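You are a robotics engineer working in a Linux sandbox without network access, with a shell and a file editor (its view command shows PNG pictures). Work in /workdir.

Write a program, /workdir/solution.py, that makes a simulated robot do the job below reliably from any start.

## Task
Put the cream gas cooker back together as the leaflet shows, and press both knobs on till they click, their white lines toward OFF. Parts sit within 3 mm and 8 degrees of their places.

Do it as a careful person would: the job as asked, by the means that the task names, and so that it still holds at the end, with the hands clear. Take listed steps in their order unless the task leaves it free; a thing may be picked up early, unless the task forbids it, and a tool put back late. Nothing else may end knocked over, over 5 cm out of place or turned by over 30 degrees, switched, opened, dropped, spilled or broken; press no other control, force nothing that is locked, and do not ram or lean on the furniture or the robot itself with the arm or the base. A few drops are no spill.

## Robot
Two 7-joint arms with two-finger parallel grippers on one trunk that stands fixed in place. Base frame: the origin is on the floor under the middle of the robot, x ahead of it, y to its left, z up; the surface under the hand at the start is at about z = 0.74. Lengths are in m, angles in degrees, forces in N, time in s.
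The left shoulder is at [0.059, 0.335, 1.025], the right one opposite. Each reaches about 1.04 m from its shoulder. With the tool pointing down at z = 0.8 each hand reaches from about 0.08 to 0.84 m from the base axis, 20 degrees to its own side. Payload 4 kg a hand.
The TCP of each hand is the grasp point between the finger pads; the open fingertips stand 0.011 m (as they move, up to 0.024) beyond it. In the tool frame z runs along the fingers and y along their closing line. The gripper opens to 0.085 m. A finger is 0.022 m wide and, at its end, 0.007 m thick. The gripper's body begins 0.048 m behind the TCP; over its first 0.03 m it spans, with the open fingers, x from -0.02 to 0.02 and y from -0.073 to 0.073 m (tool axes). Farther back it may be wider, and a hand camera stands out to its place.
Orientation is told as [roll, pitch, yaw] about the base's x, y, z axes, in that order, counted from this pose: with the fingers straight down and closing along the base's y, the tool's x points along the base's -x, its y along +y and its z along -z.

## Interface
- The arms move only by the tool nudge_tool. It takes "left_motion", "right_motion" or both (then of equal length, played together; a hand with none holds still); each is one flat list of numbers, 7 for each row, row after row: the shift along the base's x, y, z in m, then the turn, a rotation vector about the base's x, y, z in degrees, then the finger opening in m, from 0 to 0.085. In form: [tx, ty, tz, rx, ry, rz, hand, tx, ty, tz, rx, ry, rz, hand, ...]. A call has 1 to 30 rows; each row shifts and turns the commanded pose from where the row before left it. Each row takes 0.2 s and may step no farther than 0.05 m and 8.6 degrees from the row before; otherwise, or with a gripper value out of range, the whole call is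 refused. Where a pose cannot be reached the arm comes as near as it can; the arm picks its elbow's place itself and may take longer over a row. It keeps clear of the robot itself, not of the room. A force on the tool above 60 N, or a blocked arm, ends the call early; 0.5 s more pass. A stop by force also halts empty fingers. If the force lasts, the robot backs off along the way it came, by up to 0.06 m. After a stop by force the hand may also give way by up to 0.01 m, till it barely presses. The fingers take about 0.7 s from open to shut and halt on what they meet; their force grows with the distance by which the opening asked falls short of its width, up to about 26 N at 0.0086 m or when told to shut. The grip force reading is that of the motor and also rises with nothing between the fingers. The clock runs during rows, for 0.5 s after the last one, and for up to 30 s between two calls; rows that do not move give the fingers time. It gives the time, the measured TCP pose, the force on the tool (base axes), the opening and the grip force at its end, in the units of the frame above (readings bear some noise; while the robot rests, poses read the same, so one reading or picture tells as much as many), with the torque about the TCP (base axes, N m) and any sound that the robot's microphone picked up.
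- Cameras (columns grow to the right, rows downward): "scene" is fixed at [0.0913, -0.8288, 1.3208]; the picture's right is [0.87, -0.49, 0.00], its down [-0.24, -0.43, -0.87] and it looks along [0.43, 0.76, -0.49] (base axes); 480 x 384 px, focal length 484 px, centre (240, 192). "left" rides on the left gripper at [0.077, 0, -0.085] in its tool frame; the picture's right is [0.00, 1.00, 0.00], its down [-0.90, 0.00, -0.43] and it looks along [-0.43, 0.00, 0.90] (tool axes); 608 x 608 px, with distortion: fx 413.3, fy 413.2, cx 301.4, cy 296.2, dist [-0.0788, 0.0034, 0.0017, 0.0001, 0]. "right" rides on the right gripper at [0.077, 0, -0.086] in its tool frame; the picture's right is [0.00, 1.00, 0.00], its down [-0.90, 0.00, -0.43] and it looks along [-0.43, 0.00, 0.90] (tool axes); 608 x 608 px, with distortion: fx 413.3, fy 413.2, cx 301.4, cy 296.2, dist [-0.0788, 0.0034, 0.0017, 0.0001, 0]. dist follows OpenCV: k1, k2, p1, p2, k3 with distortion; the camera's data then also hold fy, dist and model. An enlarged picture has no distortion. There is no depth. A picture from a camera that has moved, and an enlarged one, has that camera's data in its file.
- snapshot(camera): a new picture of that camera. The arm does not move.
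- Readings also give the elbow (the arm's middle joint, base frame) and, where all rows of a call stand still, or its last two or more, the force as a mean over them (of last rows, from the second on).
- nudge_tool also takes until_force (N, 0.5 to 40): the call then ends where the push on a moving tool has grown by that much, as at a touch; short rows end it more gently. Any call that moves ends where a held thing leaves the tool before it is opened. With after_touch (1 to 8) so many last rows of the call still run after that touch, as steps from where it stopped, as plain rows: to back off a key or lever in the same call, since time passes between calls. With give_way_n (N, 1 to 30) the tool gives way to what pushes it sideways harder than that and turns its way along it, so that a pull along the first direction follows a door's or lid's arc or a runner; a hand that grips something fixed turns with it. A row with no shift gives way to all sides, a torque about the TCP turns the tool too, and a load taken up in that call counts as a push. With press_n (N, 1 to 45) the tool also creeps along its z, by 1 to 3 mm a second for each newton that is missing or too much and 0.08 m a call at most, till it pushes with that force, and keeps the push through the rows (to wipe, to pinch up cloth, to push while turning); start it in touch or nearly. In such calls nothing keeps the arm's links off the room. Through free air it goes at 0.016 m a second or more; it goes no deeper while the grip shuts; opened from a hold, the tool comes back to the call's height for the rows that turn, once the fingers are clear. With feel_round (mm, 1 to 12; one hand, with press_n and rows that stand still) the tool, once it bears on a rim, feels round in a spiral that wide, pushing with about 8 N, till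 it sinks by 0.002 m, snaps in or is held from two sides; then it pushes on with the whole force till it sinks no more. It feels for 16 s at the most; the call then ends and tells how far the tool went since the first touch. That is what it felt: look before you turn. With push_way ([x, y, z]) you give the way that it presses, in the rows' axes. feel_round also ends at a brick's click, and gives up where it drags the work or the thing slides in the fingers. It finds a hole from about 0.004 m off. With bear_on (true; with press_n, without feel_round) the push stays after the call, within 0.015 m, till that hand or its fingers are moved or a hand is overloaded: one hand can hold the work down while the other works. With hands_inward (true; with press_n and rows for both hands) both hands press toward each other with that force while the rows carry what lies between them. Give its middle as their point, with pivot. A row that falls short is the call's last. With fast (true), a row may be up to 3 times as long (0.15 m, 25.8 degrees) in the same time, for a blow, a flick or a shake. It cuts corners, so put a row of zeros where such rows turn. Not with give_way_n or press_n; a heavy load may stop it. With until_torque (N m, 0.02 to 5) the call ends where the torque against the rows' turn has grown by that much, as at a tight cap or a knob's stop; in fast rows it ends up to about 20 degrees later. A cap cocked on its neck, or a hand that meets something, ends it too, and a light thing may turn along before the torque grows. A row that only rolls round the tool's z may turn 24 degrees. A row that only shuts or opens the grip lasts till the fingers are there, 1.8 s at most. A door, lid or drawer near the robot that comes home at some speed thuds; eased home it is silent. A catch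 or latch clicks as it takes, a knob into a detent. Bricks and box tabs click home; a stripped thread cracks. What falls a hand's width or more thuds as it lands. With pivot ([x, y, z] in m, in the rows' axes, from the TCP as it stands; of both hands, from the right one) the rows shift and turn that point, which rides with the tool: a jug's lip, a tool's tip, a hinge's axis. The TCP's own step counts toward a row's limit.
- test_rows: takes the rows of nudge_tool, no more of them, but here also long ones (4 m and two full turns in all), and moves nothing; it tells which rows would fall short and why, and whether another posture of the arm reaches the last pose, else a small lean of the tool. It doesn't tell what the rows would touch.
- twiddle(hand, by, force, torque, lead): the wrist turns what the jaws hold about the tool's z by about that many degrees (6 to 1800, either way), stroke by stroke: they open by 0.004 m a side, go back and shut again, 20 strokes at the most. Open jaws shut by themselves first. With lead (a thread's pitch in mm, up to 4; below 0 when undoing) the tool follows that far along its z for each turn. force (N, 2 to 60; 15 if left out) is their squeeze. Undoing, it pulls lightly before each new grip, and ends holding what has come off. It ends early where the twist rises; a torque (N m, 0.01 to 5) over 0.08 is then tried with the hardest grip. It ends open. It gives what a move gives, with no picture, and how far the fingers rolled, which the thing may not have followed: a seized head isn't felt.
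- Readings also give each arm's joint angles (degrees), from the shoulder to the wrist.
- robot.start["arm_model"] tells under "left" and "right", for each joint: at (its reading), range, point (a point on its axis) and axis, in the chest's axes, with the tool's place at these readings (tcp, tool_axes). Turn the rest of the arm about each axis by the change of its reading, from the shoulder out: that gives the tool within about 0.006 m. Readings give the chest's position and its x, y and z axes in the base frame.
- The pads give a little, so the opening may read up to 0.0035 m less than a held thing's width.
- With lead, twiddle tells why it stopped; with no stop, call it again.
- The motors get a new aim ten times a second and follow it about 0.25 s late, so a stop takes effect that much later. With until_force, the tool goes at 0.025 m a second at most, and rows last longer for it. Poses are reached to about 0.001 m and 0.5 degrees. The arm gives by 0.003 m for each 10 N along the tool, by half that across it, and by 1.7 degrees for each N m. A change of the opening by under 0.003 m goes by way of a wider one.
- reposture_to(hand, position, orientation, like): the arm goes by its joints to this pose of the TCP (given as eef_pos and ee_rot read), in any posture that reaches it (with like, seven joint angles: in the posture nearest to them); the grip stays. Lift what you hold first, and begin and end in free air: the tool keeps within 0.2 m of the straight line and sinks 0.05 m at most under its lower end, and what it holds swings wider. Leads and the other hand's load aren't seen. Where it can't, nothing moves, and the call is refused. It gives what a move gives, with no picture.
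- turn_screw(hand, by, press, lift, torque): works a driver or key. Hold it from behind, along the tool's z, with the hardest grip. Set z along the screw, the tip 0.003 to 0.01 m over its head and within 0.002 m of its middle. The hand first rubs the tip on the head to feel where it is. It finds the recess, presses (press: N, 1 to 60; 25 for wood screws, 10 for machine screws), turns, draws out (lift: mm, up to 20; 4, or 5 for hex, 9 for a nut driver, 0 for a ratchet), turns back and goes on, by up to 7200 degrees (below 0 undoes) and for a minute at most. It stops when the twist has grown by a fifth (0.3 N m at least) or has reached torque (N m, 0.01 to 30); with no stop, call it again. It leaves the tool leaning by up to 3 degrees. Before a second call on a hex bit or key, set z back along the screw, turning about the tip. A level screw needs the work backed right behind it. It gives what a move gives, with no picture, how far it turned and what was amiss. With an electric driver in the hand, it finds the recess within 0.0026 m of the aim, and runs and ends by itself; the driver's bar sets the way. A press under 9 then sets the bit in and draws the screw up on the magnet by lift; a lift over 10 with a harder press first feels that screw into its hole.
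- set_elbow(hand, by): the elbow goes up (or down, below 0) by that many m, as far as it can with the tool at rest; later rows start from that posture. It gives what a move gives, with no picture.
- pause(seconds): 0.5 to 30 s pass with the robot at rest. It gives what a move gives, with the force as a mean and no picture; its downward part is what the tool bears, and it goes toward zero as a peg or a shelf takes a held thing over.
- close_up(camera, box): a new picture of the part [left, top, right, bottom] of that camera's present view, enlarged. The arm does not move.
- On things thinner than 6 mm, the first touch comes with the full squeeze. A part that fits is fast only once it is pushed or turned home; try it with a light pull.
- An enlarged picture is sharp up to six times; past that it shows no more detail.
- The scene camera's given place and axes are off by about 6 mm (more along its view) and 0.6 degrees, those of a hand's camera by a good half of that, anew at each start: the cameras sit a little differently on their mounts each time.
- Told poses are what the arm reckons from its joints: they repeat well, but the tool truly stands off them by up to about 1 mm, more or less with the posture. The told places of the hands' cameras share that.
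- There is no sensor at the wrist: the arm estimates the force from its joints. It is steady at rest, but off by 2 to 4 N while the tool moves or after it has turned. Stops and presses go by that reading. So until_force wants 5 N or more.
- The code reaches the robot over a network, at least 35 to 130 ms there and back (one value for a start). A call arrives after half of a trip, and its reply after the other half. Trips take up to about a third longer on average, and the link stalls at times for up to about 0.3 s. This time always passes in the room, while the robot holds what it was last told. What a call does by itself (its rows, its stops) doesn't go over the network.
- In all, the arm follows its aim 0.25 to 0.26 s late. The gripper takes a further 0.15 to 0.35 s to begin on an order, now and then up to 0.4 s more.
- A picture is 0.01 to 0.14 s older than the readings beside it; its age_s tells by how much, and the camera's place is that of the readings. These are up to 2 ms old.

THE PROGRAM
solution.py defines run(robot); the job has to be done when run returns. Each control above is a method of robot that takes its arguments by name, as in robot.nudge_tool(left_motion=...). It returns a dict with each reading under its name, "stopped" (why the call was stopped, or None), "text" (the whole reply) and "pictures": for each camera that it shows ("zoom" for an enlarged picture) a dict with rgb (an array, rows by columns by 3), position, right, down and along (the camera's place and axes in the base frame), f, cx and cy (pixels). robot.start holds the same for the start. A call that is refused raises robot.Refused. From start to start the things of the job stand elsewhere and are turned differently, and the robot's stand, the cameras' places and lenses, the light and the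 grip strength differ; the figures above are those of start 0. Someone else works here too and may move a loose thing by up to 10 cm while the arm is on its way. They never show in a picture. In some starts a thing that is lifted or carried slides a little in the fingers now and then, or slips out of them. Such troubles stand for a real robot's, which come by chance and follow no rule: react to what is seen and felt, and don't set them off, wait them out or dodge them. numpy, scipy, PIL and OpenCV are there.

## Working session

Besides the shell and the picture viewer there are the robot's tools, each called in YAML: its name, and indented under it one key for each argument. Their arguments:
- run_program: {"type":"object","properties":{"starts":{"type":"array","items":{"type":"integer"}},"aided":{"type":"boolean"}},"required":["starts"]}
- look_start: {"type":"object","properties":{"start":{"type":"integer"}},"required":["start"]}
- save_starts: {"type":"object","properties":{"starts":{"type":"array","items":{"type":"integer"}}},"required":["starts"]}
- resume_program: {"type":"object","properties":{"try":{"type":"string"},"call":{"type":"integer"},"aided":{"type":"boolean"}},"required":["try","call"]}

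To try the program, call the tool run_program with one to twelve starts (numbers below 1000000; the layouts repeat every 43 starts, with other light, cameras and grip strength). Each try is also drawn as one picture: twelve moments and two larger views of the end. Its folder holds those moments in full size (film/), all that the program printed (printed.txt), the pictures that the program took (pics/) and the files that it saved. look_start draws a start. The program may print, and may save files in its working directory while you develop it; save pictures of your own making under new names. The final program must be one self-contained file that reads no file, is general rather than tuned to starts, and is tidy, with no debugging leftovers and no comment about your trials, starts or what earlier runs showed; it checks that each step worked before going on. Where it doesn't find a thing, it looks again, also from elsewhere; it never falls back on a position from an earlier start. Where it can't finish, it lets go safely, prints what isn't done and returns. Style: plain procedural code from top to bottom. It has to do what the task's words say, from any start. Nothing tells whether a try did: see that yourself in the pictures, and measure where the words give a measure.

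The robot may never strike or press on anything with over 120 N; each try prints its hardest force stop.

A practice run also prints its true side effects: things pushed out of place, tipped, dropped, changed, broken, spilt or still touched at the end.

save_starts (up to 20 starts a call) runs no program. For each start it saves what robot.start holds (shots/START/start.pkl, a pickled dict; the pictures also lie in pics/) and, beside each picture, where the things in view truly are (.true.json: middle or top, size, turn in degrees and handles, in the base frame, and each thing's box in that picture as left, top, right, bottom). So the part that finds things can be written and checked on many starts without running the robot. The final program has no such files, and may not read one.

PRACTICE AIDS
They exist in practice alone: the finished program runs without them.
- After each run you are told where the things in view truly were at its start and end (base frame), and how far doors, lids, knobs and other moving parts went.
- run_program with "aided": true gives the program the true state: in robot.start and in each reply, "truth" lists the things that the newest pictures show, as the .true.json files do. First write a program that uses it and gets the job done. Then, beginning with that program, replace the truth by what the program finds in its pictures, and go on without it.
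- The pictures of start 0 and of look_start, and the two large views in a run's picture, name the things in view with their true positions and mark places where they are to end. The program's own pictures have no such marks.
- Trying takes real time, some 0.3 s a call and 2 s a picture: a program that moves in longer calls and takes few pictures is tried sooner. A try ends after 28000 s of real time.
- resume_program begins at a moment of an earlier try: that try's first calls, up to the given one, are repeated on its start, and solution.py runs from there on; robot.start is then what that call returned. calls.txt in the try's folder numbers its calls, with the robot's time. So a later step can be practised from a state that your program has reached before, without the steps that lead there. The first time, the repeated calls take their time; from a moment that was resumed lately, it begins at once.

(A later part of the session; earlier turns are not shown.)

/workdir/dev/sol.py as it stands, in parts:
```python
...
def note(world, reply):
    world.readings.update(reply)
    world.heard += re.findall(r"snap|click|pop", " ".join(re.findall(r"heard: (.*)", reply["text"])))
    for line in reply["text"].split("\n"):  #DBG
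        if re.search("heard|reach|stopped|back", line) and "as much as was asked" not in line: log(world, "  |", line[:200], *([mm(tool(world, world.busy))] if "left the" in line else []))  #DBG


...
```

```bash
cd /workdir/dev; sed -n 920,1340p sol.py
```

```text
def missing(world):
    needed, known = [kind for kind, _ in due(world)], [kind for kind, _ in world.loose]
    return [kind for kind in needed if needed.count(kind) > known.count(kind)]


def search(world, kind=None, span=0.41, yaw=90):
    """Look over the table till every loose part is found. With a kind of part, look for that one
    however it lies, beginning where a part was last."""
    spots = [(x, side * y) for group in SEARCH_SPOTS for side in (-1, 1) for x, y in group]
    targets = list(transform(world.cooker, [(x, y, TABLE - HOB) for x, y in spots]))
    if kind:
        last = np.r_[world.last[:2, 3], TABLE]
        targets = [last] + sorted(targets, key=lambda target: np.linalg.norm(target - last))
    for target in targets:
        if not missing(world) or (kind and kind not in missing(world)):
            break
        log(world, "SEARCH", missing(world))  #DBG
        for view in look_at(world, target, span, 0, yaw):
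            take_stock(world, view)
            if kind in missing(world):
                find_stray(world, view, kind)


# ---------------------------------------------------------------- grasping

def span_of(kind, grasp):
    """How wide a part is between the fingers."""
    return SHAPES[kind]["height" if abs(grasp[2, 1]) > 0.7 else "width"]


def approach(goal):
    """From how far above the hand comes down to a pose."""
    return max(CARRY + 0.025 - goal[2, 3], 0.07)


def grasps(kind, leans):
    """Hand poses in a part's frame, each with a cost for how far the hand leans and how shallow it grips."""
    form = SHAPES[kind]
    if kind == "drip ring":
        holds = [(0, pose(0, side * 0.0542, form["tips"], roll=-side * 10)) for side in (1, -1)]
    elif kind == "pan support":
        holds = [(0, pose(0.033, 0, form["tips"]))]
    else:
        holds = [(0, pose(z=form["tips"]))]
        holds += [(2 + abs(x) / 9, pose(x * MM, 0, form["height"] - 0.007)) for x in (0, -4.5, 4.5)]
    for (cost, hold), lean in itertools.product(holds, leans):
        slant = np.sin(np.radians(lean))
        tips = pose(-0.008 * slant * (form["width"] > 0.01), 0, 0.011 * abs(slant), pitch=lean)
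        if not cost or abs(lean) < 25:
            yield cost + abs(lean) / 30, hold @ tips @ pose(z=fingertip(form["width"]))


def spins(kind):
    return np.array([pose(yaw=yaw) for yaw in range(0, 360, 90 if kind == "pan support" else 10)])


def levelled(T):
    """A round part's pose, turned about its own axis so that its y axis is level."""
    return T @ pose(yaw=np.degrees(np.arctan2(-T[2, 1], -T[2, 0])))


def ways_to_move(kind, T):
    """Costs, grasps, and the poses in which they lay a part down. A part that is upside down goes on
    its side, a cap so far that it tips upright, and one on its side is stood up; failing that, it is
    only shifted and turned round."""
    form = SHAPES[kind]
    plain = grasps(kind, (0, -5, 5, -12, 12, -22, 22, -32, 32))
    if tilt(T) < 50 or not is_small(kind):
        return [(cost, grasp, pose()) for cost, grasp in plain]
    slanted, rest = grasps(kind, (-22, -30, -38, -45, -52, -58)), on_its_side(kind, 76 if "cap" in kind else 90)
    if tilt(T) > 125:
        return ([(cost, turned_over(kind) @ grasp, rest) for cost, grasp in slanted]
                + [(5.5 + cost / 2, turned_over(kind) @ grasp, turned_over(kind)) for cost, grasp in plain])
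    ways = [(cost, grasp, pose()) for cost, grasp in slanted]
    for (depth, yaw), lean in itertools.product([(8, 0), (8, 180), (2, 90), (2, 270)], (0, -15, 15, -30, 30)):
        from_above = pose(depth * MM, 0, form["height"] / 2, pitch=-90) @ pose(z=fingertip(form["width"]))
        ways.append((4.5 + abs(lean) / 30, from_above @ pose(pitch=lean, yaw=yaw), rest))
    return ways


def plan_move(world, thing, places, keep_yaw=False):
    """The easiest way to take a loose part to one of some places: the hand, its opening, its poses at both
    ends and the part's new pose; None if there is none. A part is best laid on its side so that it can
    be stood up next."""
    kind, T = thing
    starts = (levelled(T) if tilt(T) > 50 and kind != "pan support" else T) @ spins(kind)
    bases = np.concatenate([place @ spins(kind) for place in places])
    rank = np.arange(len(bases)) // len(starts)

    def costs(hand, poses, opening):
        points = hand_points(opening)
        points = np.vstack([points, points[points[:, 2] < 0.02] + (0, 0, 0.006)])
        return (strain(world, hand, poses, points, obstacles(world, thing), descent=approach(poses[0]))
                + abs(postures(hand, poses)[:, 6] - 90) / 900 + 0.3 * (0.5 - SIDE[hand] * poses[:, 1, 3])
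                + 4 * abs(poses[:, 2, 1]) * (kind != "drip ring"))

    ways, onward = ways_to_move(kind, T), 0
    if any(85 < tilt(rest) < 95 for _, _, rest in ways):
        onward = np.min([cost + costs(hand, bases @ on_its_side(kind, 98) @ grasp, span_of(kind, grasp) + PLAY)
                         for hand in SIDE for cost, grasp in grasps(kind, (-45, -52))], 0) - 1.5
        onward = np.minimum(onward, 2 if tilt(T) > 125 else TOO_MUCH)
    least, plan = TOO_MUCH, None
    for play, (cost, grasp, rest), hand in itertools.product((PLAY, PLAY / 2), ways, SIDE):
        cost, opening = cost + (play < PLAY), span_of(kind, grasp) + play
        if cost >= least:
            continue
        take = cost + costs(hand, starts @ grasp, opening)
        for failed in world.failed:
            take += 3 * (np.linalg.norm((starts @ grasp - failed) * (1, 1, 1, 100), axis=(1, 2)) < 0.8)
        if take.min() >= least:
            continue
        ends = bases @ rest
        give = costs(hand, ends @ grasp, opening) + onward * (85 < tilt(rest) < 95) + rank / 7
        i, j = [(take + give).argmin()] * 2 if keep_yaw else (take.argmin(), give.argmin())
        if take[i] + give[j] < least:
            least = take[i] + give[j]
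            plan = SimpleNamespace(hand=hand, opening=opening, place=ends[j],
                                   take=starts[i] @ grasp, give=ends[j] @ grasp)
    log(world, "PLAN", kind, mm(thing[1]), round(least, 2), places[0][2, 3] > 0.75, *([plan.hand, round(plan.opening * 1000), mm(plan.take), mm(plan.give)] if plan else []))  #DBG
    return plan


def roomy_places(world, thing):
    """Free places on the table, the best first, where a part can be set down and gripped anew."""
    spots = transform(world.cooker, grid(np.arange(-0.16, 0.19, 0.02), np.arange(-0.38, 0.39, 0.02), [TABLE - HOB]))
    room = np.min([distance(kind, T, spots) if kind in ("cooker", "leaflet") else
                   np.linalg.norm(spots - T[:3, 3], axis=1) - SHAPES[kind]["radius"]
                   for kind, T in obstacles(world, thing)], 0) - SHAPES[thing[0]]["radius"]
    effort = abs(spots[:, 0] - EASY_REACH) + np.linalg.norm(spots - thing[1][:3, 3], axis=1)
    merit = np.minimum(room, 0.08) - 0.1 * effort
    places = []
    for i in np.argsort(-merit):
        if not places or (room[i] > 0.005 and all(apart(pose(*spots[i]), T) > 0.07 for T in places)):
            places.append(pose(*spots[i]))
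    return places[:10]


def pick(world, thing, plan):
    """Go to a loose part, make sure that it is still there, and grip it. Gives its pose in the hand."""
    kind, hand, goal = thing[0], plan.hand, plan.take
    if not travel(world, hand, raised(goal, approach(goal)), plan.opening):
        return None
    for height in (0.045, 0.012):
        take_stock(world, snapshot(world, hand))
        same = [other for other in world.loose if other[0] == kind and apart(other[1], thing[1]) < 0.006
                and tilt(relative(thing[1], other[1])) < 20]
        if not same:
            return None
        goal = follow_part(kind, thing[1], same[0][1]) @ goal
        thing = same[0]
        if strain(world, hand, goal[None], hand_points(plan.opening), obstacles(world, thing), 0.0005)[0] >= TOO_MUCH:
            log(world, "!! tight")  #DBG
            return None
        if not straight(world, hand, raised(goal, height), 0.005, until_force=8):
            log(world, "!! stopped on the way down", mm(tool(world, hand)))  #DBG
            return None
    straight(world, hand, goal, 0.003, until_force=7)
    if tool(world, hand)[2, 3] > goal[2, 3] + 0.004:
        log(world, "!! stopped at the end", mm(tool(world, hand)))  #DBG
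        return None
    set_grip(world, hand, 0)
    log(world, "  GRIP", kind, mm(relative(goal, tool(world, hand))), width(world, hand), world.readings[hand + "_gripper_force"], world.readings[hand + "_contact_force"])  #DBG
    if not -0.0042 < width(world, hand) - span_of(kind, relative(thing[1], goal)) < 0.002:
        log(world, "!! wrong width")  #DBG
        set_grip(world, hand, plan.opening)
        return None
    forget(world, thing)
    return relative(tool(world, hand), thing[1])


def follow_part(kind, old, new):
    """The least motion that takes a part from one pose to another, given its symmetry."""
    turn = relative(new, old)
    yaw = np.degrees(np.arctan2(turn[1, 0] - turn[0, 1], turn[0, 0] + turn[1, 1]))
    if kind == "pan support":
        yaw = 90 * round(yaw / 90)
    return new @ pose(yaw=yaw) @ np.linalg.inv(old)


# ---------------------------------------------------------------- fitting the parts

def load_points(kind, held):
    return transform(held, SHAPES[kind]["edges"][::5, 0])


def carry(world, hand, kind, held, goal):
    """Carry the held part to above where the hand's goal puts it. Tells whether it got there."""
    load = load_points(kind, held)
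    if DROP: drop_test(world, hand, kind, held, goal, load)  #DBG
    above = raised(goal, CARRY - transform(goal, load)[:, 2].min())
    return travel(world, hand, above, 0, load) and holding(world, hand)


def see_in_hand(view, kind, held):
    """Where the part now is in the hand; it may have slid or swung between the fingers."""
    pads = transform(view["hand"], (0, 0, 0.008 - fingertip(SHAPES[kind]["width"])))
    grip = pose(*pads, yaw=numbers(view["hand"])[5])
    guesses = [grip @ pose(x * MM, 0, z * MM, *swing) @ relative(grip, view["hand"] @ held)
               for swing in [(0, 0), (-5, 0), (5, 0), (0, -7), (0, 7), (0, -17), (0, 17)]
               for x, z in [(0, 0), (0, -5), (4, -1), (-4, -1)]]
    T, match, _ = best_fit([view], kind, guesses, IN_HAND, reach=16, frame=grip, doubt=0)
    log(LOG[-1] if LOG else None, "  HELD", kind, mm(relative(grip, T @ np.linalg.inv(view["hand"] @ held) @ grip)), round(match, 2), round(_, 2))  #DBG
    return relative(view["hand"], T) if match > 0.55 else held


def lower(world, hand, goal):
    """Lower the held part gently till it bears. Gives how far above the goal the hand came to rest."""
    world.heard.clear()
    if straight(world, hand, raised(goal, 0.016), 0.005, until_force=8):
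        if straight(world, hand, raised(goal, 0.004), 0.002, until_force=8):
            straight(world, hand, raised(goal, -0.002), 0.001, until_force=7)
    log(world, "  DOWN", mm(pose(*(numbers(tool(world, hand)) - numbers(goal)))), world.readings[hand + "_contact_force"], bool(world.readings["stopped"]), world.heard)  #DBG
    return tool(world, hand)[2, 3] - goal[2, 3]


def clicked(world):
    return bool(world.heard) and world.heard[-1] != "pop"


def press_knob(world, hand):
    """Push the knob on a little at a time till it clicks."""
    for _ in range(4):
        if not clicked(world) and world.readings[hand + "_contact_force"][2] < 12:
            straight(world, hand, raised(tool(world, hand), -0.0015), 0.001)
            log(world, "  PRESS", mm(tool(world, hand)), world.readings[hand + "_contact_force"], world.heard)  #DBG
    return clicked(world)


def seat_in_view(world, view, seat, hiders):
    """A seat's pose, measured anew from what a view shows of the cooker."""
    cooker, match, _ = fit([view], "cooker", world.cooker, NEAR, world.fixed + hiders, 6, world.cooker @ seat)
    log(world, "  HOB", mm(relative(world.cooker @ seat, cooker @ seat)), round(match, 2), round(_, 2))  #DBG
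    x, y, _, _, _, yaw = numbers((cooker if match > 0.5 else world.cooker) @ seat)
    return pose(x, y, HOB + seat[2, 3], yaw=yaw)


def insert(world, hand, kind, gripped, seat, goal):
    """Carry the held part over its seat, line it up by eye and set it in. Tells whether it went in,
    and where it is in the hand."""
    held = gripped
    for x, y in [(0, 0), (0, 0), (2, 0), (-2, 0), (0, 2), (0, -2)]:
        for _ in range(3):
            if not carry(world, hand, kind, held, goal):
                return False, held
            view, before = snapshot(world, hand), goal
            held = see_in_hand(view, kind, gripped)
            place = seat_in_view(world, view, seat, [(kind, view["hand"] @ held)]) @ pose(x * MM, y * MM)
            goal = place @ np.linalg.inv(held) if kind == "knob" else follow_part(kind, goal @ held, place) @ goal
            if abs(numbers(relative(before, goal))[3:]).max() < 6:
                break
        if slack(postures(hand, goal[None]))[0] < -2:
            break
        if DROP.get("yaw") and kind == "knob": goal = place @ pose(yaw=DROP.pop("yaw")) @ np.linalg.inv(held)  #DBG
        height = lower(world, hand, goal)
        if height < 0.0025 and holding(world, hand) and (kind != "knob" or press_knob(world, hand)):
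            return True, held
    return False, held


def sink(world, hand):
    """Lower what the hand holds, wherever it is, till it bears."""
    if holding(world, hand):
        here = tool(world, hand)
        straight(world, hand, raised(here, TABLE + 0.02 - here[2, 3]), 0.004, until_force=6)


def set_down(world, hand, kind, held, place, goal):
    """Lower the held part onto a place."""
    if holding(world, hand) and carry(world, hand, kind, held, goal):
        held = see_in_hand(snapshot(world, hand), kind, held)
        lower(world, hand, follow_part(kind, goal @ held, place) @ goal)
    else:
        sink(world, hand)


def in_place(kind, T, place):
    """Whether a part at T sits at its place."""
    _, _, height, _, _, yaw = numbers(relative(place, T))
    turn = {"knob": yaw, "pan support": wrap(yaw, 90)}.get(kind, 0)
    return apart(T, place) < 0.003 and height < 0.003 and tilt(T) < 5 and abs(turn) < 5.5


def find_at_seat(world, view, kind, seat):
    """A list with the part that a view shows at its seat; it is empty if there is none."""
    place = seat_in_view(world, view, seat, [(kind, world.cooker @ seat)])
    hiders = [thing for thing in obstacles(world) if thing[0] != kind or apart(thing[1], place) > 0.01]
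    T, match, _ = best_fit([view], kind, [place], FLAT * (1, 1, 40, 1, 1, 1), hiders, 6)
    log(world, "  SEATED?", kind, mm(relative(place, T)), round(match, 2), round(_, 2))  #DBG
    return [(kind, world.cooker @ seat @ relative(place, T))] if match > 0.55 else []


def review(world):
    """Look whether the uppermost parts on the burners still sit; one that is found elsewhere is loose again."""
    tops = {thing[1][1, 3] > world.cooker[1, 3]: thing for thing in world.fixed if thing[0] not in ("leaflet", "knob")}
    views = look_at(world, world.cooker[:3, 3], 0.32, 10, 90, world.busy) if tops else []
    for view, thing in itertools.product(views, tops.values()):
        found = find_at_seat(world, view, thing[0], relative(world.cooker, thing[1]))
        if not (found and in_place(*found[0], thing[1])):
            forget(world, thing)
            if not find_stray(world, view, thing[0]):
                world.fixed.append(thing)


# ---------------------------------------------------------------- the job

def on_cooker(thing):
    return middle_of(*thing)[2] > HOB - 0.025


def next_part(world, kind, seat):
    """The loose part for a seat: one that lies on the cooker, else the one on the seat's side.
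    None if it isn't found from any side."""
    if kind in missing(world):
        review(world)
    for span, yaw in ((0.41, 90), (0.34, 30), (0.34, 150)):
        search(world, kind, span, yaw)
        things = [thing for thing in world.loose if thing[0] == kind]
        if things:
            return max(things, key=lambda thing: (on_cooker(thing), thing[1][1, 3] * seat[1, 3]))
    return None


def supports_over(world, thing, reach):
    """The pan supports whose middle is within reach of a knob, along both of their sides."""
    return [other for other in obstacles(world) if (thing[0], other[0]) == ("knob", "pan support")
            and abs(relative(other[1], pose(*middle_of(*thing)))[:2, 3]).max() < reach
            and middle_of(*thing)[2] < other[1][2, 3] + 0.04]


def move_part(world, thing, seat=None):
    """One go at bringing a loose part to its seat. With no seat, or no way to it, the part is set down
    on the table. A pan support that keeps the hand from a knob is set aside instead."""
    kind, T = thing
    caged = supports_over(world, thing, 0.065)
    direct = seat is not None and tilt(T) < 50 and plan_move(world, thing, [world.cooker @ seat], kind == "knob")
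    plan = direct or plan_move(world, thing, roomy_places(world, thing))
    world.last = T
    if caged or not plan:
        hindrance = (caged + supports_over(world, thing, 0.12) + [thing])[0]
        forget(world, hindrance)
        if hindrance is not thing:
            world.loose.append(hindrance)
            move_part(world, hindrance)
        return
    hand, held = plan.hand, pick(world, thing, plan)
    if held is None:
        world.failed.append(plan.take)
        return
    done, held = insert(world, hand, kind, held, seat, plan.give) if direct else (False, held)
    if not done:
        set_down(world, hand, kind, held, *((T, plan.take) if direct else (plan.place, plan.give)))
    world.last = tool(world, hand) @ held
    set_grip(world, hand, plan.opening)
    if done:
        straight(world, hand, raised(tool(world, hand), 0.08), 0.015)
        world.loose += find_at_seat(world, snapshot(world, hand), kind, seat)


def advance(world):
    """Tick off the next step if its part sits, else have a go at it. Other parts that have fallen on the
    cooker are cleared off first. Tells whether the step's part could be found."""
    kind, seat = due(world)[0]
    fallen = [thing for thing in world.loose if thing[0] != kind and on_cooker(thing)]
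    if fallen:
        move_part(world, fallen[0])
        return True
    thing = next_part(world, kind, seat)
    if thing and due(world)[0][1] is seat:
        if in_place(*thing, world.cooker @ seat) and (kind != "knob" or clicked(world)):
            forget(world, thing)
            world.fixed.append((kind, world.cooker @ seat))
            world.heard.clear()
        else:
            move_part(world, thing, seat)
    return thing is not None


def run(robot):
    world = SimpleNamespace(
        robot=robot, readings=dict(robot.start), heard=[],
        busy="right",                           # the hand that is not parked
        opening=dict.fromkeys(SIDE, 0.085),     # as last asked for
        mount=dict.fromkeys(SIDE, np.eye(4)),   # how each camera sits off its told place
        cooker=pose(), last=pose(),             # the cooker, and the part that was handled last
        fixed=[], loose=[],                     # things as (kind, pose): those that stay, and the others
        failed=[])                              # hand poses from which a grip came to nothing
    try:
        if find_cooker(world) and study_cooker(world):
            search(world)
            for _ in range(5 * len(STEPS)):
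                if not due(world):
                    review(world)
                if not due(world) or not advance(world):
                    break
        park(world)
    except robot.Refused as refusal:
        print("Stopped:", refusal)
        sink(world, world.busy)
        set_grip(world, world.busy, min(width(world, world.busy) + PLAY, 0.085))
    if due(world):
        print("Not done:", ", ".join(("left " if seat[1, 3] > 0 else "right ") + kind for kind, seat in due(world)))
LOG = []  #DBG
def mm(T): n = numbers(T); return "[" + " ".join("%.1f" % v for v in np.r_[n[:3] * 1000, n[3:]]) + "]"  #DBG
def log(world, *a): LOG[:] = [world]; open("log.txt", "a").write("%6.1f " % world.readings["time"] + " ".join(map(str, a)) + "\n")  #DBG
def dump(world, hand):  #DBG
    import pickle; pickle.dump({**{k: v for k, v in vars(world).items() if k not in ("robot", "readings")}, "hand": hand, "readings": {k: v for k, v in world.readings.items() if k != "pictures"}}, open("states.pkl", "ab"))  #DBG
DROP = {}  #DBG
def drop_test(world, hand, kind, held, goal, load):  #DBG
    rng = world.__dict__.setdefault("rng", np.random.default_rng(int(world.cooker[0, 3] * 1e7))); done = world.__dict__.setdefault("dropped", [])  #DBG
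    if len(due(world)) in done: return  #DBG
    done.append(len(due(world)))  #DBG
    if rng.random() > DROP.get(kind.split()[-1], 0): return  #DBG
    rise(world, hand, load); share = rng.choice(DROP["where"]); share = rng.random() if share == 0.5 else share  #DBG
    end = postures(hand, raised(goal, CARRY - transform(goal, load)[:, 2].min())[None])[0]  #DBG
    if share: travel(world, hand, hand_poses(hand, (np.array(world.readings[hand + "_joint angles"]) * (1 - share) + end * share)[None])[0], 0, load)  #DBG
    d = rng.normal(0, 0.002, 2).tolist(); r = rng.normal(0, 0.8, 3).tolist()  #DBG
    world.robot.nudge_tool(**{hand + "_motion": [*d, 0, *r, width(world, hand) + PLAY] * 4}); set_grip(world, hand, 0); log(world, "!! DROPPED", kind, round(share, 2), mm(tool(world, hand) @ held))  #DBG
```

```bash
cd /workdir/dev; cp sol.py sol_v7.py
python3 - <<'E'
s=open('sol.py').read()
old='''    for line in reply["text"].split("\\n"):  #DBG
'''
new='''    if "left the tool" in reply["text"]:
        print("A part has slipped from the fingers.")
'''+old
assert s.count(old)==1
open('sol.py','w').write(s.replace(old,new))
E
grep -v '#DBG' sol.py > ../solution.py; cd ..; python3 -m py_compile solution.py && echo compiled; wc -l solution.py; grep -nE 'DBG|log\(world|open\(|pickle|DROP|truth|dump' solution.py; awk 'length>120' solution.py | wc -l; python3 -m pyflakes solution.py 2>&1 | head; tail -30 solution.py; grep -n -A8 '^def note' solution.py; md5sum solution.py
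```

```text
compiled
1292 solution.py
0
python3.13: No module named pyflakes
            world.heard.clear()
        else:
            move_part(world, thing, seat)
    return thing is not None


def run(robot):
    world = SimpleNamespace(
        robot=robot, readings=dict(robot.start), heard=[],
        busy="right",                           # the hand that is not parked
        opening=dict.fromkeys(SIDE, 0.085),     # as last asked for
        mount=dict.fromkeys(SIDE, np.eye(4)),   # how each camera sits off its told place
        cooker=pose(), last=pose(),             # the cooker, and the part that was handled last
        fixed=[], loose=[],                     # things as (kind, pose): those that stay, and the others
        failed=[])                              # hand poses from which a grip came to nothing
    try:
        if find_cooker(world) and study_cooker(world):
            search(world)
            for _ in range(5 * len(STEPS)):
                if not due(world):
                    review(world)
                if not due(world) or not advance(world):
                    break
        park(world)
    except robot.Refused as refusal:
        print("Stopped:", refusal)
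        sink(world, world.busy)
        set_grip(world, world.busy, min(width(world, world.busy) + PLAY, 0.085))
    if due(world):
        print("Not done:", ", ".join(("left " if seat[1, 3] > 0 else "right ") + kind for kind, seat in due(world)))
585:def note(world, reply):
586-    world.readings.update(reply)
587-    world.heard += re.findall(r"snap|click|pop", " ".join(re.findall(r"heard: (.*)", reply["text"])))
588-    if "left the tool" in reply["text"]:
589-        print("A part has slipped from the fingers.")
590-
591-
592-def tool(world, hand):
593-    return pose(*world.readings[hand + "_eef_pos"], *world.readings[hand + "_ee_rot"])
abc4c7a40b5866683820d92d1fc3b9fd  solution.py
```

run_program:
  starts: [82,83,84,85,58,59,60,1018,2041,31337,500020,777777]

```text
start 82: the program ran to its end; ended at 616 s after 270 calls; force stops 0; side effects: none; picture: runs/028_start82/film.png
truly, at the start (base frame, m): steel drip ring middle [0.427, 0.286, 0.749], turned -81.0 degrees; large brass burner crown middle [0.818, -0.451, 0.75], turned 177.0 degrees; large black burner cap middle [0.764, 0.452, 0.748], turned 152.0 degrees; iron pan support middle [0.592, 0.265, 0.765], turned -90.0 degrees; steel drip ring middle [0.456, -0.304, 0.749], turned -109.0 degrees; small brass burner crown middle [0.706, 0.201, 0.75], turned 104.0 degrees; small black burner cap middle [0.647, -0.397, 0.748], turned -124.0 degrees; iron pan support middle [0.651, -0.267, 0.765], turned -93.0 degrees; green cooker knob middle [0.668, 0.412, 0.751], turned -20.0 degrees; green cooker knob middle [0.702, 0.057, 0.751], turned -171.0 degrees
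truly, at the end (base frame, m): steel drip ring middle [0.59, 0.083, 0.804], turned -69.0 degrees; large brass burner crown middle [0.59, 0.083, 0.811], turned -142.0 degrees; large black burner cap middle [0.59, 0.083, 0.822], turned 113.0 degrees; iron pan support middle [0.591, 0.083, 0.82], turned -90.0 degrees; steel drip ring middle [0.59, -0.083, 0.804], turned -151.0 degrees; small brass burner crown middle [0.59, -0.083, 0.811], turned 124.0 degrees; small black burner cap middle [0.589, -0.082, 0.822], turned -99.0 degrees; iron pan support middle [0.591, -0.083, 0.82], turned -90.0 degrees; green cooker knob middle [0.477, 0.083, 0.809], turned -90.0 degrees; green cooker knob middle [0.477, -0.083, 0.809], turned -91.0 degrees
A part has slipped from the fingers.
A part has slipped from the fingers.

start 83: the program ran to its end; ended at 457 s after 214 calls; force stops 0; side effects: none; picture: runs/028_start83/film.png
truly, at the start (base frame, m): steel drip ring middle [0.48, 0.286, 0.749], turned 84.0 degrees; large brass burner crown middle [0.799, -0.352, 0.75], turned 2.0 degrees; large black burner cap middle [0.614, 0.448, 0.748], turned 8.0 degrees; iron pan support middle [0.652, 0.296, 0.765], turned -70.0 degrees; steel drip ring middle [0.423, -0.343, 0.749], turned -172.0 degrees; small brass burner crown middle [0.794, 0.393, 0.75], turned -22.0 degrees; small black burner cap middle [0.572, -0.443, 0.748], turned 175.0 degrees; iron pan support middle [0.661, -0.296, 0.765], turned -100.0 degrees; green cooker knob middle [0.518, 0.436, 0.751], turned 28.0 degrees; green cooker knob middle [0.719, -0.466, 0.751], turned -29.0 degrees
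truly, at the end (base frame, m): steel drip ring middle [0.64, 0.082, 0.804], turned 157.0 degrees; large brass burner crown middle [0.64, 0.083, 0.811], turned 72.0 degrees; large black burner cap middle [0.64, 0.083, 0.822], turned -22.0 degrees; iron pan support middle [0.64, 0.082, 0.82], turned -90.0 degrees; steel drip ring middle [0.641, -0.083, 0.804], turned 143.0 degrees; small brass burner crown middle [0.64, -0.083, 0.811], turned -89.0 degrees; small black burner cap middle [0.64, -0.082, 0.822], turned -165.0 degrees; iron pan support middle [0.64, -0.083, 0.82], turned -90.0 degrees; green cooker knob middle [0.527, 0.083, 0.809], turned -90.0 degrees; green cooker knob middle [0.527, -0.083, 0.809], turned -89.0 degrees

start 84: the program ran to its end; ended at 482 s after 217 calls; force stops 0; side effects: none; picture: runs/028_start84/film.png
truly, at the start (base frame, m): steel drip ring middle [0.459, 0.259, 0.749], turned 11.0 degrees; large brass burner crown middle [0.647, -0.448, 0.75], turned 178.0 degrees; large black burner cap middle [0.457, 0.397, 0.748], turned 30.0 degrees; iron pan support middle [0.63, 0.254, 0.765], turned -78.0 degrees; steel drip ring middle [0.36, -0.251, 0.749], turned 154.0 degrees; small brass burner crown middle [0.358, 0.405, 0.75], turned 9.0 degrees; small black burner cap middle [0.553, -0.427, 0.748], turned -39.0 degrees; iron pan support middle [0.603, -0.267, 0.765], turned 156.0 degrees; green cooker knob middle [0.753, 0.341, 0.751], turned -104.0 degrees; green cooker knob middle [0.713, -0.113, 0.751], turned 58.0 degrees
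truly, at the end (base frame, m): steel drip ring middle [0.54, 0.083, 0.804], turned 9.0 degrees; large brass burner crown middle [0.54, 0.083, 0.811], turned -129.0 degrees; large black burner cap middle [0.54, 0.083, 0.822], turned -11.0 degrees; iron pan support middle [0.54, 0.083, 0.82], turned -90.0 degrees; steel drip ring middle [0.54, -0.082, 0.804], turned 171.0 degrees; small brass burner crown middle [0.54, -0.083, 0.811], turned -129.0 degrees; small black burner cap middle [0.54, -0.083, 0.822], turned -10.0 degrees; iron pan support middle [0.54, -0.083, 0.82], turned 180.0 degrees; green cooker knob middle [0.427, 0.083, 0.809], turned -90.0 degrees; green cooker knob middle [0.427, -0.083, 0.809], turned -90.0 degrees

start 85: the program ran to its end; ended at 424 s after 201 calls; force stops 0; side effects: none; picture: runs/028_start85/film.png
truly, at the start (base frame, m): steel drip ring middle [0.434, 0.283, 0.749], turned -15.0 degrees; large brass burner crown middle [0.42, -0.341, 0.75], turned 26.0 degrees; large black burner cap middle [0.574, 0.473, 0.748], turned -8.0 degrees; iron pan support middle [0.635, 0.32, 0.765], turned 24.0 degrees; steel drip ring middle [0.422, -0.213, 0.749], turned 108.0 degrees; small brass burner crown middle [0.408, 0.425, 0.75], turned -39.0 degrees; small black burner cap middle [0.571, -0.353, 0.748], turned 73.0 degrees; iron pan support middle [0.606, -0.219, 0.765], turned -81.0 degrees; green cooker knob middle [0.492, 0.481, 0.751], turned 24.0 degrees; green cooker knob middle [0.763, -0.356, 0.751], turned 7.0 degrees
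truly, at the end (base frame, m): steel drip ring middle [0.59, 0.133, 0.804], turned -33.0 degrees; large brass burner crown middle [0.59, 0.134, 0.811], turned -11.0 degrees; large black burner cap middle [0.589, 0.133, 0.822], turned -29.0 degrees; iron pan support middle [0.59, 0.133, 0.82], turned 0.0 degrees; steel drip ring middle [0.589, -0.033, 0.804], turned 61.0 degrees; small brass burner crown middle [0.59, -0.033, 0.811], turned -79.0 degrees; small black burner cap middle [0.59, -0.033, 0.822], turned 100.0 degrees; iron pan support middle [0.591, -0.033, 0.82], turned -90.0 degrees; green cooker knob middle [0.477, 0.133, 0.809], turned -89.0 degrees; green cooker knob middle [0.477, -0.033, 0.809], turned -90.0 degrees

start 58: the program ran to its end; ended at 552 s after 245 calls; force stops 0; side effects: none; picture: runs/028_start58/film.png
truly, at the start (base frame, m): steel drip ring middle [0.506, 0.22, 0.749], turned 90.0 degrees; large brass burner crown middle [0.445, -0.43, 0.75], turned -81.0 degrees; large black burner cap middle [0.651, 0.423, 0.748], turned -106.0 degrees; iron pan support middle [0.742, 0.277, 0.765], turned 177.0 degrees; steel drip ring middle [0.539, -0.229, 0.749], turned -164.0 degrees; small brass burner crown middle [0.611, 0.241, 0.75], turned -17.0 degrees; small black burner cap middle [0.616, -0.401, 0.748], turned -9.0 degrees; iron pan support middle [0.788, -0.296, 0.765], turned -4.0 degrees; green cooker knob middle [0.872, 0.416, 0.751], turned -122.0 degrees; green cooker knob middle [0.636, -0.34, 0.751], turned -172.0 degrees
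truly, at the end (base frame, m): steel drip ring middle [0.691, 0.082, 0.804], turned 178.0 degrees; large brass burner crown middle [0.69, 0.083, 0.811], turned 24.0 degrees; large black burner cap middle [0.691, 0.083, 0.822], turned -126.0 degrees; iron pan support middle [0.691, 0.083, 0.82], turned 90.0 degrees; steel drip ring middle [0.69, -0.084, 0.804], turned 107.0 degrees; small brass burner crown middle [0.69, -0.083, 0.811], turned 35.0 degrees; small black burner cap middle [0.69, -0.083, 0.822], turned 22.0 degrees; iron pan support middle [0.69, -0.083, 0.82], turned 90.0 degrees; green cooker knob middle [0.577, 0.083, 0.809], turned -90.0 degrees; green cooker knob middle [0.577, -0.083, 0.809], turned -90.0 degrees
A part has slipped from the fingers.

start 59: the program ran to its end; ended at 436 s after 202 calls; force stops 0; side effects: none; picture: runs/028_start59/film.png
truly, at the start (base frame, m): steel drip ring middle [0.434, 0.315, 0.749], turned -93.0 degrees; large brass burner crown middle [0.375, -0.379, 0.75], turned -154.0 degrees; large black burner cap middle [0.413, 0.426, 0.748], turned -96.0 degrees; iron pan support middle [0.625, 0.29, 0.765], turned -72.0 degrees; steel drip ring middle [0.364, -0.263, 0.749], turned -90.0 degrees; small brass burner crown middle [0.325, 0.372, 0.75], turned 30.0 degrees; small black burner cap middle [0.481, -0.433, 0.748], turned 113.0 degrees; iron pan support middle [0.629, -0.241, 0.765], turned -87.0 degrees; green cooker knob middle [0.502, 0.424, 0.751], turned -58.0 degrees; green cooker knob middle [0.567, -0.417, 0.751], turned 12.0 degrees
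truly, at the end (base frame, m): steel drip ring middle [0.54, 0.082, 0.804], turned -122.0 degrees; large brass burner crown middle [0.54, 0.083, 0.811], turned -26.0 degrees; large black burner cap middle [0.539, 0.083, 0.822], turned -126.0 degrees; iron pan support middle [0.54, 0.083, 0.82], turned -90.0 degrees; steel drip ring middle [0.54, -0.083, 0.804], turned -72.0 degrees; small brass burner crown middle [0.54, -0.083, 0.811], turned -111.0 degrees; small black burner cap middle [0.54, -0.083, 0.822], turned 146.0 degrees; iron pan support middle [0.54, -0.083, 0.82], turned -90.0 degrees; green cooker knob middle [0.427, 0.083, 0.809], turned -89.0 degrees; green cooker knob middle [0.427, -0.083, 0.809], turned -89.0 degrees

start 60: the program ran to its end; ended at 455 s after 200 calls; force stops 0; side effects: none; picture: runs/028_start60/film.png
truly, at the start (base frame, m): steel drip ring middle [0.512, 0.28, 0.749], turned 23.0 degrees; large brass burner crown middle [0.536, -0.412, 0.75], turned -125.0 degrees; large black burner cap middle [0.594, 0.42, 0.748], turned -90.0 degrees; iron pan support middle [0.732, 0.259, 0.765], turned -17.0 degrees; steel drip ring middle [0.537, -0.243, 0.749], turned -143.0 degrees; small brass burner crown middle [0.501, 0.405, 0.75], turned 10.0 degrees; small black burner cap middle [0.784, -0.434, 0.748], turned 61.0 degrees; iron pan support middle [0.725, -0.271, 0.765], turned -173.0 degrees; green cooker knob middle [0.813, 0.411, 0.751], turned -54.0 degrees; green cooker knob middle [0.656, -0.41, 0.751], turned 65.0 degrees
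truly, at the end (base frame, m): steel drip ring middle [0.691, 0.083, 0.804], turned 102.0 degrees; large brass burner crown middle [0.69, 0.082, 0.811], turned -45.0 degrees; large black burner cap middle [0.69, 0.082, 0.822], turned -118.0 degrees; iron pan support middle [0.69, 0.082, 0.82], turned -90.0 degrees; steel drip ring middle [0.69, -0.083, 0.804], turned 128.0 degrees; small brass burner crown middle [0.689, -0.083, 0.811], turned -73.0 degrees; small black burner cap middle [0.69, -0.083, 0.822], turned 41.0 degrees; iron pan support middle [0.691, -0.083, 0.82], turned 180.0 degrees; green cooker knob middle [0.577, 0.083, 0.809], turned -89.0 degrees; green cooker knob middle [0.577, -0.083, 0.809], turned -90.0 degrees

start 1018: the program ran to its end; ended at 467 s after 219 calls; force stops 0; side effects: none; picture: runs/028_start1018/film.png
truly, at the start (base frame, m): steel drip ring middle [0.408, 0.312, 0.749], turned 174.0 degrees; large brass burner crown middle [0.397, -0.362, 0.75], turned -28.0 degrees; large black burner cap middle [0.521, 0.459, 0.748], turned 89.0 degrees; iron pan support middle [0.607, 0.312, 0.765], turned -112.0 degrees; steel drip ring middle [0.407, -0.215, 0.749], turned -123.0 degrees; small brass burner crown middle [0.634, 0.464, 0.75], turned 42.0 degrees; small black burner cap middle [0.572, -0.364, 0.748], turned 56.0 degrees; iron pan support middle [0.62, -0.211, 0.765], turned -77.0 degrees; green cooker knob middle [0.38, 0.444, 0.751], turned 76.0 degrees; green cooker knob middle [0.762, -0.298, 0.751], turned -105.0 degrees
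truly, at the end (base frame, m): steel drip ring middle [0.54, 0.133, 0.804], turned 144.0 degrees; large brass burner crown middle [0.54, 0.133, 0.811], turned 103.0 degrees; large black burner cap middle [0.54, 0.133, 0.822], turned 59.0 degrees; iron pan support middle [0.54, 0.133, 0.82], turned -90.0 degrees; steel drip ring middle [0.54, -0.033, 0.804], turned -111.0 degrees; small brass burner crown middle [0.54, -0.033, 0.811], turned -7.0 degrees; small black burner cap middle [0.54, -0.032, 0.822], turned 86.0 degrees; iron pan support middle [0.54, -0.033, 0.82], turned -90.0 degrees; green cooker knob middle [0.427, 0.133, 0.809], turned -89.0 degrees; green cooker knob middle [0.427, -0.033, 0.809], turned -90.0 degrees
A part has slipped from the fingers.

start 2041: the program ran to its end; ended at 446 s after 205 calls; force stops 0; side effects: none; picture: runs/028_start2041/film.png
truly, at the start (base frame, m): steel drip ring middle [0.456, 0.291, 0.749], turned 172.0 degrees; large brass burner crown middle [0.461, -0.359, 0.75], turned 63.0 degrees; large black burner cap middle [0.573, 0.441, 0.748], turned -87.0 degrees; iron pan support middle [0.662, 0.302, 0.765], turned -103.0 degrees; steel drip ring middle [0.42, -0.219, 0.749], turned -91.0 degrees; small brass burner crown middle [0.447, 0.444, 0.75], turned -27.0 degrees; small black burner cap middle [0.609, -0.376, 0.748], turned 15.0 degrees; iron pan support middle [0.654, -0.228, 0.765], turned -177.0 degrees; green cooker knob middle [0.676, 0.423, 0.751], turned -2.0 degrees; green cooker knob middle [0.367, -0.317, 0.751], turned 67.0 degrees
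truly, at the end (base frame, m): steel drip ring middle [0.591, 0.132, 0.804], turned 170.0 degrees; large brass burner crown middle [0.59, 0.133, 0.811], turned 158.0 degrees; large black burner cap middle [0.59, 0.133, 0.822], turned -116.0 degrees; iron pan support middle [0.59, 0.133, 0.82], turned -90.0 degrees; steel drip ring middle [0.591, -0.032, 0.804], turned -130.0 degrees; small brass burner crown middle [0.59, -0.033, 0.811], turned -75.0 degrees; small black burner cap middle [0.59, -0.033, 0.822], turned 40.0 degrees; iron pan support middle [0.59, -0.033, 0.82], turned 180.0 degrees; green cooker knob middle [0.477, 0.133, 0.809], turned -90.0 degrees; green cooker knob middle [0.477, -0.033, 0.809], turned -90.0 degrees

start 31337: the program ran to its end; ended at 420 s after 200 calls; force stops 0; side effects: none; picture: runs/028_start31337/film.png
truly, at the start (base frame, m): steel drip ring middle [0.524, 0.312, 0.749], turned 77.0 degrees; large brass burner crown middle [0.461, -0.342, 0.75], turned 2.0 degrees; large black burner cap middle [0.528, 0.458, 0.748], turned -58.0 degrees; iron pan support middle [0.7, 0.294, 0.765], turned -89.0 degrees; steel drip ring middle [0.496, -0.202, 0.749], turned -2.0 degrees; small brass burner crown middle [0.4, 0.418, 0.75], turned -107.0 degrees; small black burner cap middle [0.581, -0.342, 0.748], turned -147.0 degrees; iron pan support middle [0.679, -0.2, 0.765], turned 15.0 degrees; green cooker knob middle [0.398, 0.482, 0.751], turned 166.0 degrees; green cooker knob middle [0.739, -0.38, 0.751], turned -131.0 degrees
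truly, at the end (base frame, m): steel drip ring middle [0.591, 0.132, 0.804], turned 46.0 degrees; large brass burner crown middle [0.589, 0.132, 0.811], turned 91.0 degrees; large black burner cap middle [0.589, 0.132, 0.822], turned -98.0 degrees; iron pan support middle [0.591, 0.133, 0.82], turned -90.0 degrees; steel drip ring middle [0.59, -0.033, 0.804], turned -42.0 degrees; small brass burner crown middle [0.59, -0.033, 0.811], turned -150.0 degrees; small black burner cap middle [0.59, -0.033, 0.822], turned -117.0 degrees; iron pan support middle [0.59, -0.033, 0.82], turned 0.0 degrees; green cooker knob middle [0.477, 0.133, 0.809], turned -90.0 degrees; green cooker knob middle [0.477, -0.033, 0.809], turned -90.0 degrees

start 500020: the program ran to its end; ended at 648 s after 292 calls; force stops 0; side effects: none; picture: runs/028_start500020/film.png
truly, at the start (base frame, m): steel drip ring middle [0.434, 0.315, 0.749], turned -93.0 degrees; large brass burner crown middle [0.375, -0.379, 0.75], turned -154.0 degrees; large black burner cap middle [0.414, 0.426, 0.748], turned -96.0 degrees; iron pan support middle [0.625, 0.29, 0.765], turned -72.0 degrees; steel drip ring middle [0.364, -0.263, 0.749], turned -90.0 degrees; small brass burner crown middle [0.326, 0.371, 0.75], turned 30.0 degrees; small black burner cap middle [0.481, -0.433, 0.748], turned 113.0 degrees; iron pan support middle [0.629, -0.241, 0.765], turned -87.0 degrees; green cooker knob middle [0.502, 0.424, 0.751], turned -58.0 degrees; green cooker knob middle [0.567, -0.418, 0.751], turned 12.0 degrees
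truly, at the end (base frame, m): steel drip ring middle [0.54, 0.082, 0.804], turned -124.0 degrees; large brass burner crown middle [0.54, 0.083, 0.811], turned -162.0 degrees; large black burner cap middle [0.54, 0.083, 0.822], turned -123.0 degrees; iron pan support middle [0.54, 0.082, 0.82], turned -90.0 degrees; steel drip ring middle [0.54, -0.083, 0.804], turned -71.0 degrees; small brass burner crown middle [0.54, -0.083, 0.811], turned -38.0 degrees; small black burner cap middle [0.54, -0.083, 0.822], turned 144.0 degrees; iron pan support middle [0.54, -0.083, 0.82], turned -90.0 degrees; green cooker knob middle [0.427, 0.083, 0.809], turned -89.0 degrees; green cooker knob middle [0.427, -0.083, 0.809], turned -89.0 degrees
A part has slipped from the fingers.
A part has slipped from the fingers.
A part has slipped from the fingers.
A part has slipped from the fingers.

start 777777: the program ran to its end; ended at 428 s after 203 calls; force stops 0; side effects: none; picture: runs/028_start777777/film.png
truly, at the start (base frame, m): steel drip ring middle [0.389, 0.265, 0.749], turned 180.0 degrees; large brass burner crown middle [0.356, -0.026, 0.75], turned 170.0 degrees; large black burner cap middle [0.53, 0.414, 0.748], turned 152.0 degrees; iron pan support middle [0.63, 0.251, 0.765], turned 151.0 degrees; steel drip ring middle [0.401, -0.388, 0.749], turned 143.0 degrees; small brass burner crown middle [0.378, 0.389, 0.75], turned 175.0 degrees; small black burner cap middle [0.531, -0.435, 0.748], turned -8.0 degrees; iron pan support middle [0.602, -0.257, 0.765], turned -80.0 degrees; green cooker knob middle [0.719, 0.413, 0.751], turned -51.0 degrees; green cooker knob middle [0.694, -0.405, 0.751], turned 7.0 degrees; cooker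 leaflet middle [0.868, -0.001, 0.873], turned -90.0 degrees
truly, at the end (base frame, m): steel drip ring middle [0.54, 0.082, 0.804], turned 162.0 degrees; large brass burner crown middle [0.54, 0.083, 0.811], turned -132.0 degrees; large black burner cap middle [0.54, 0.083, 0.822], turned 112.0 degrees; iron pan support middle [0.541, 0.083, 0.82], turned -180.0 degrees; steel drip ring middle [0.54, -0.084, 0.804], turned -179.0 degrees; small brass burner crown middle [0.54, -0.083, 0.811], turned 177.0 degrees; small black burner cap middle [0.54, -0.083, 0.822], turned 17.0 degrees; iron pan support middle [0.54, -0.083, 0.82], turned -90.0 degrees; green cooker knob middle [0.427, 0.083, 0.809], turned -89.0 degrees; green cooker knob middle [0.427, -0.083, 0.809], turned -90.0 degrees
```

View /workdir/runs/028_start500020/film.png

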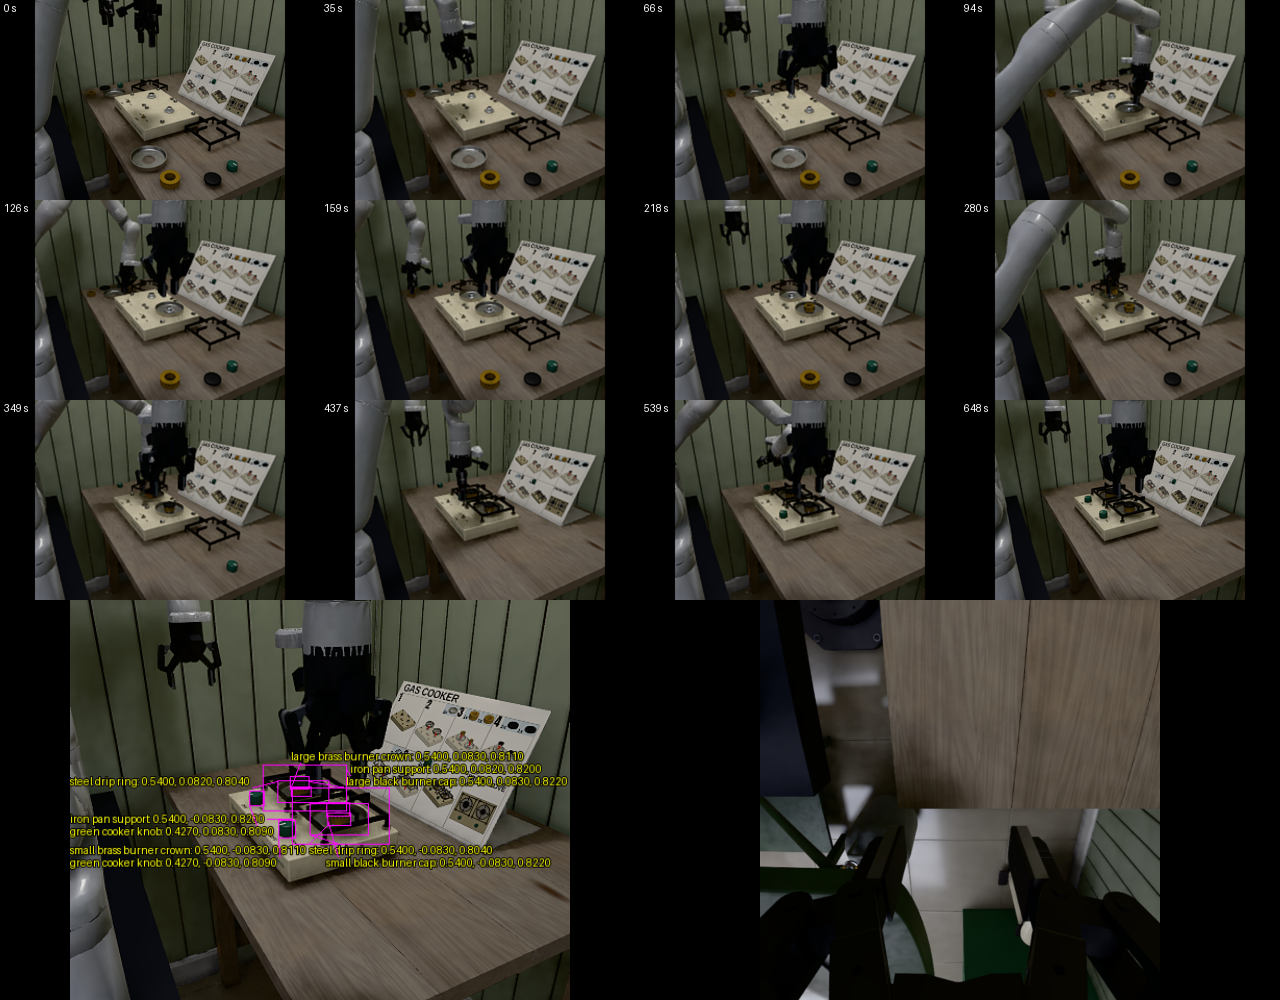

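View /workdir/runs/028_start82/film.png

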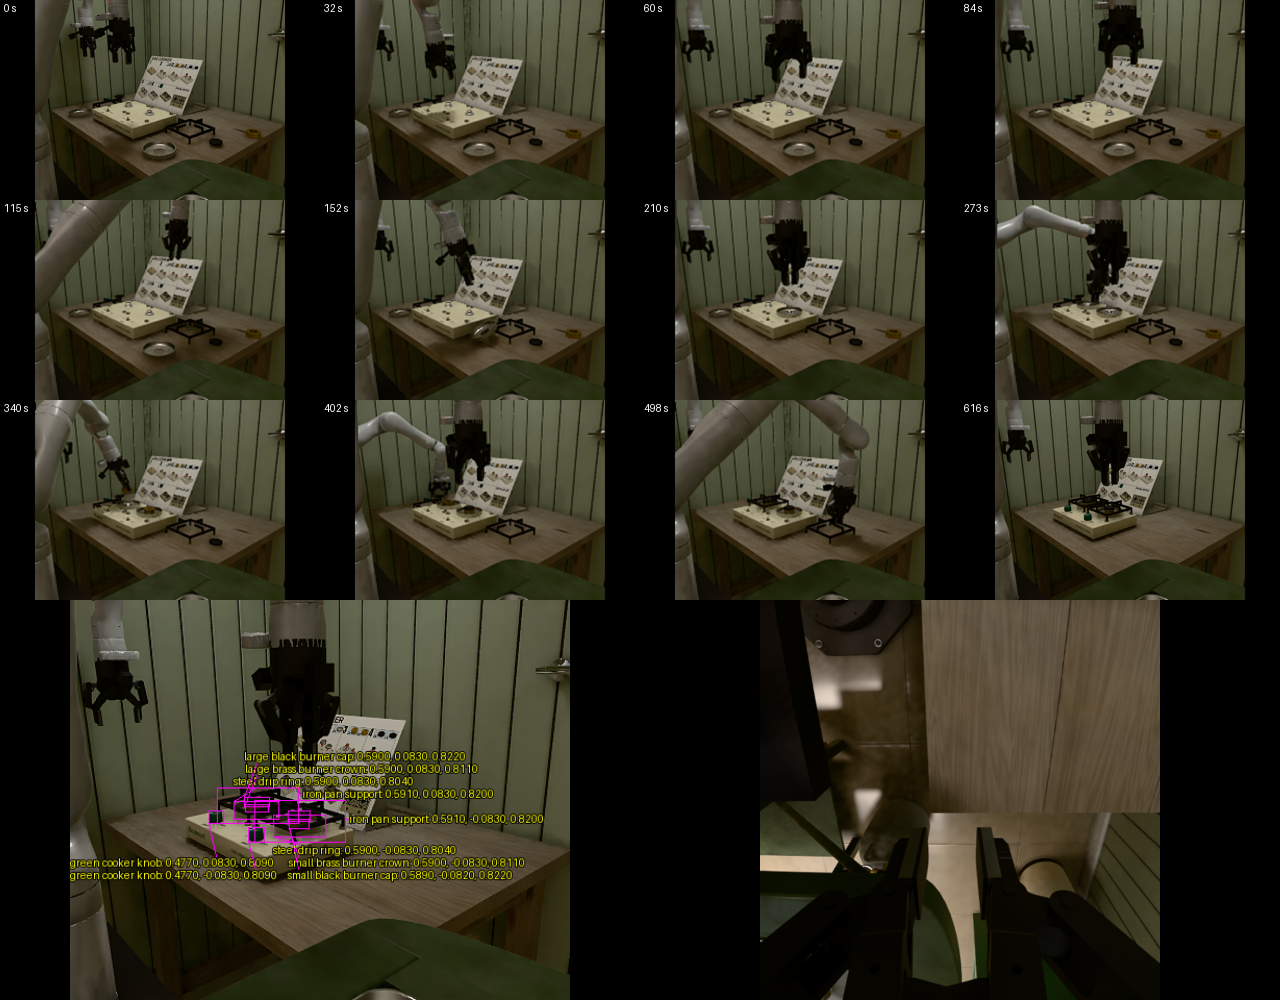

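```bash
cd /workdir; md5sum solution.py; grep -c . runs/028_*/printed.txt; grep -l "Not done\|Stopped" runs/028_*/printed.txt; grep -n '#' solution.py | grep -v -- '-----'
```

```text
abc4c7a40b5866683820d92d1fc3b9fd  solution.py
runs/028_start1018/printed.txt:1
runs/028_start2041/printed.txt:0
runs/028_start31337/printed.txt:0
runs/028_start500020/printed.txt:4
runs/028_start58/printed.txt:1
runs/028_start59/printed.txt:0
runs/028_start60/printed.txt:0
runs/028_start777777/printed.txt:0
runs/028_start82/printed.txt:2
runs/028_start83/printed.txt:0
runs/028_start84/printed.txt:0
runs/028_start85/printed.txt:0
18:HOB = TABLE + 0.055                         # height of the cooker's top
19:CARRY = HOB + 0.072                         # height that clears the whole cooker
21:CAMERA = np.array([-0.077, 0, 0.085])       # in the hand's frame
24:EASY_REACH = 0.58                           # how far ahead a hand can lean to all sides
25:PARKED = (0.38, 0.36, 1.02, 0, 0, 90)       # the left hand out of the way
26:PLAY = 0.018                                # how much wider than a part the fingers open
27:TOO_MUCH = 10                               # the cost that rules a move out
29:# Where to look on either side of the cooker, in its frame; the likeliest group comes first.
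88:# An edge sample is four vectors: point, tangent, and the normals of the two faces that meet there.
219:# The leaflet's steps in order: each part with its seat in the cooker's frame.
374:# How far a fit may stray from its guess: x, y, z in m, then turns about them in radians.
1272:        busy="right",                           # the hand that is not parked
1273:        opening=dict.fromkeys(SIDE, 0.085),     # as last asked for
1274:        mount=dict.fromkeys(SIDE, np.eye(4)),   # how each camera sits off its told place
1275:        cooker=pose(), last=pose(),             # the cooker, and the part that was handled last
1276:        fixed=[], loose=[],                     # things as (kind, pose): those that stay, and the others
1277:        failed=[])                              # hand poses from which a grip came to nothing
```

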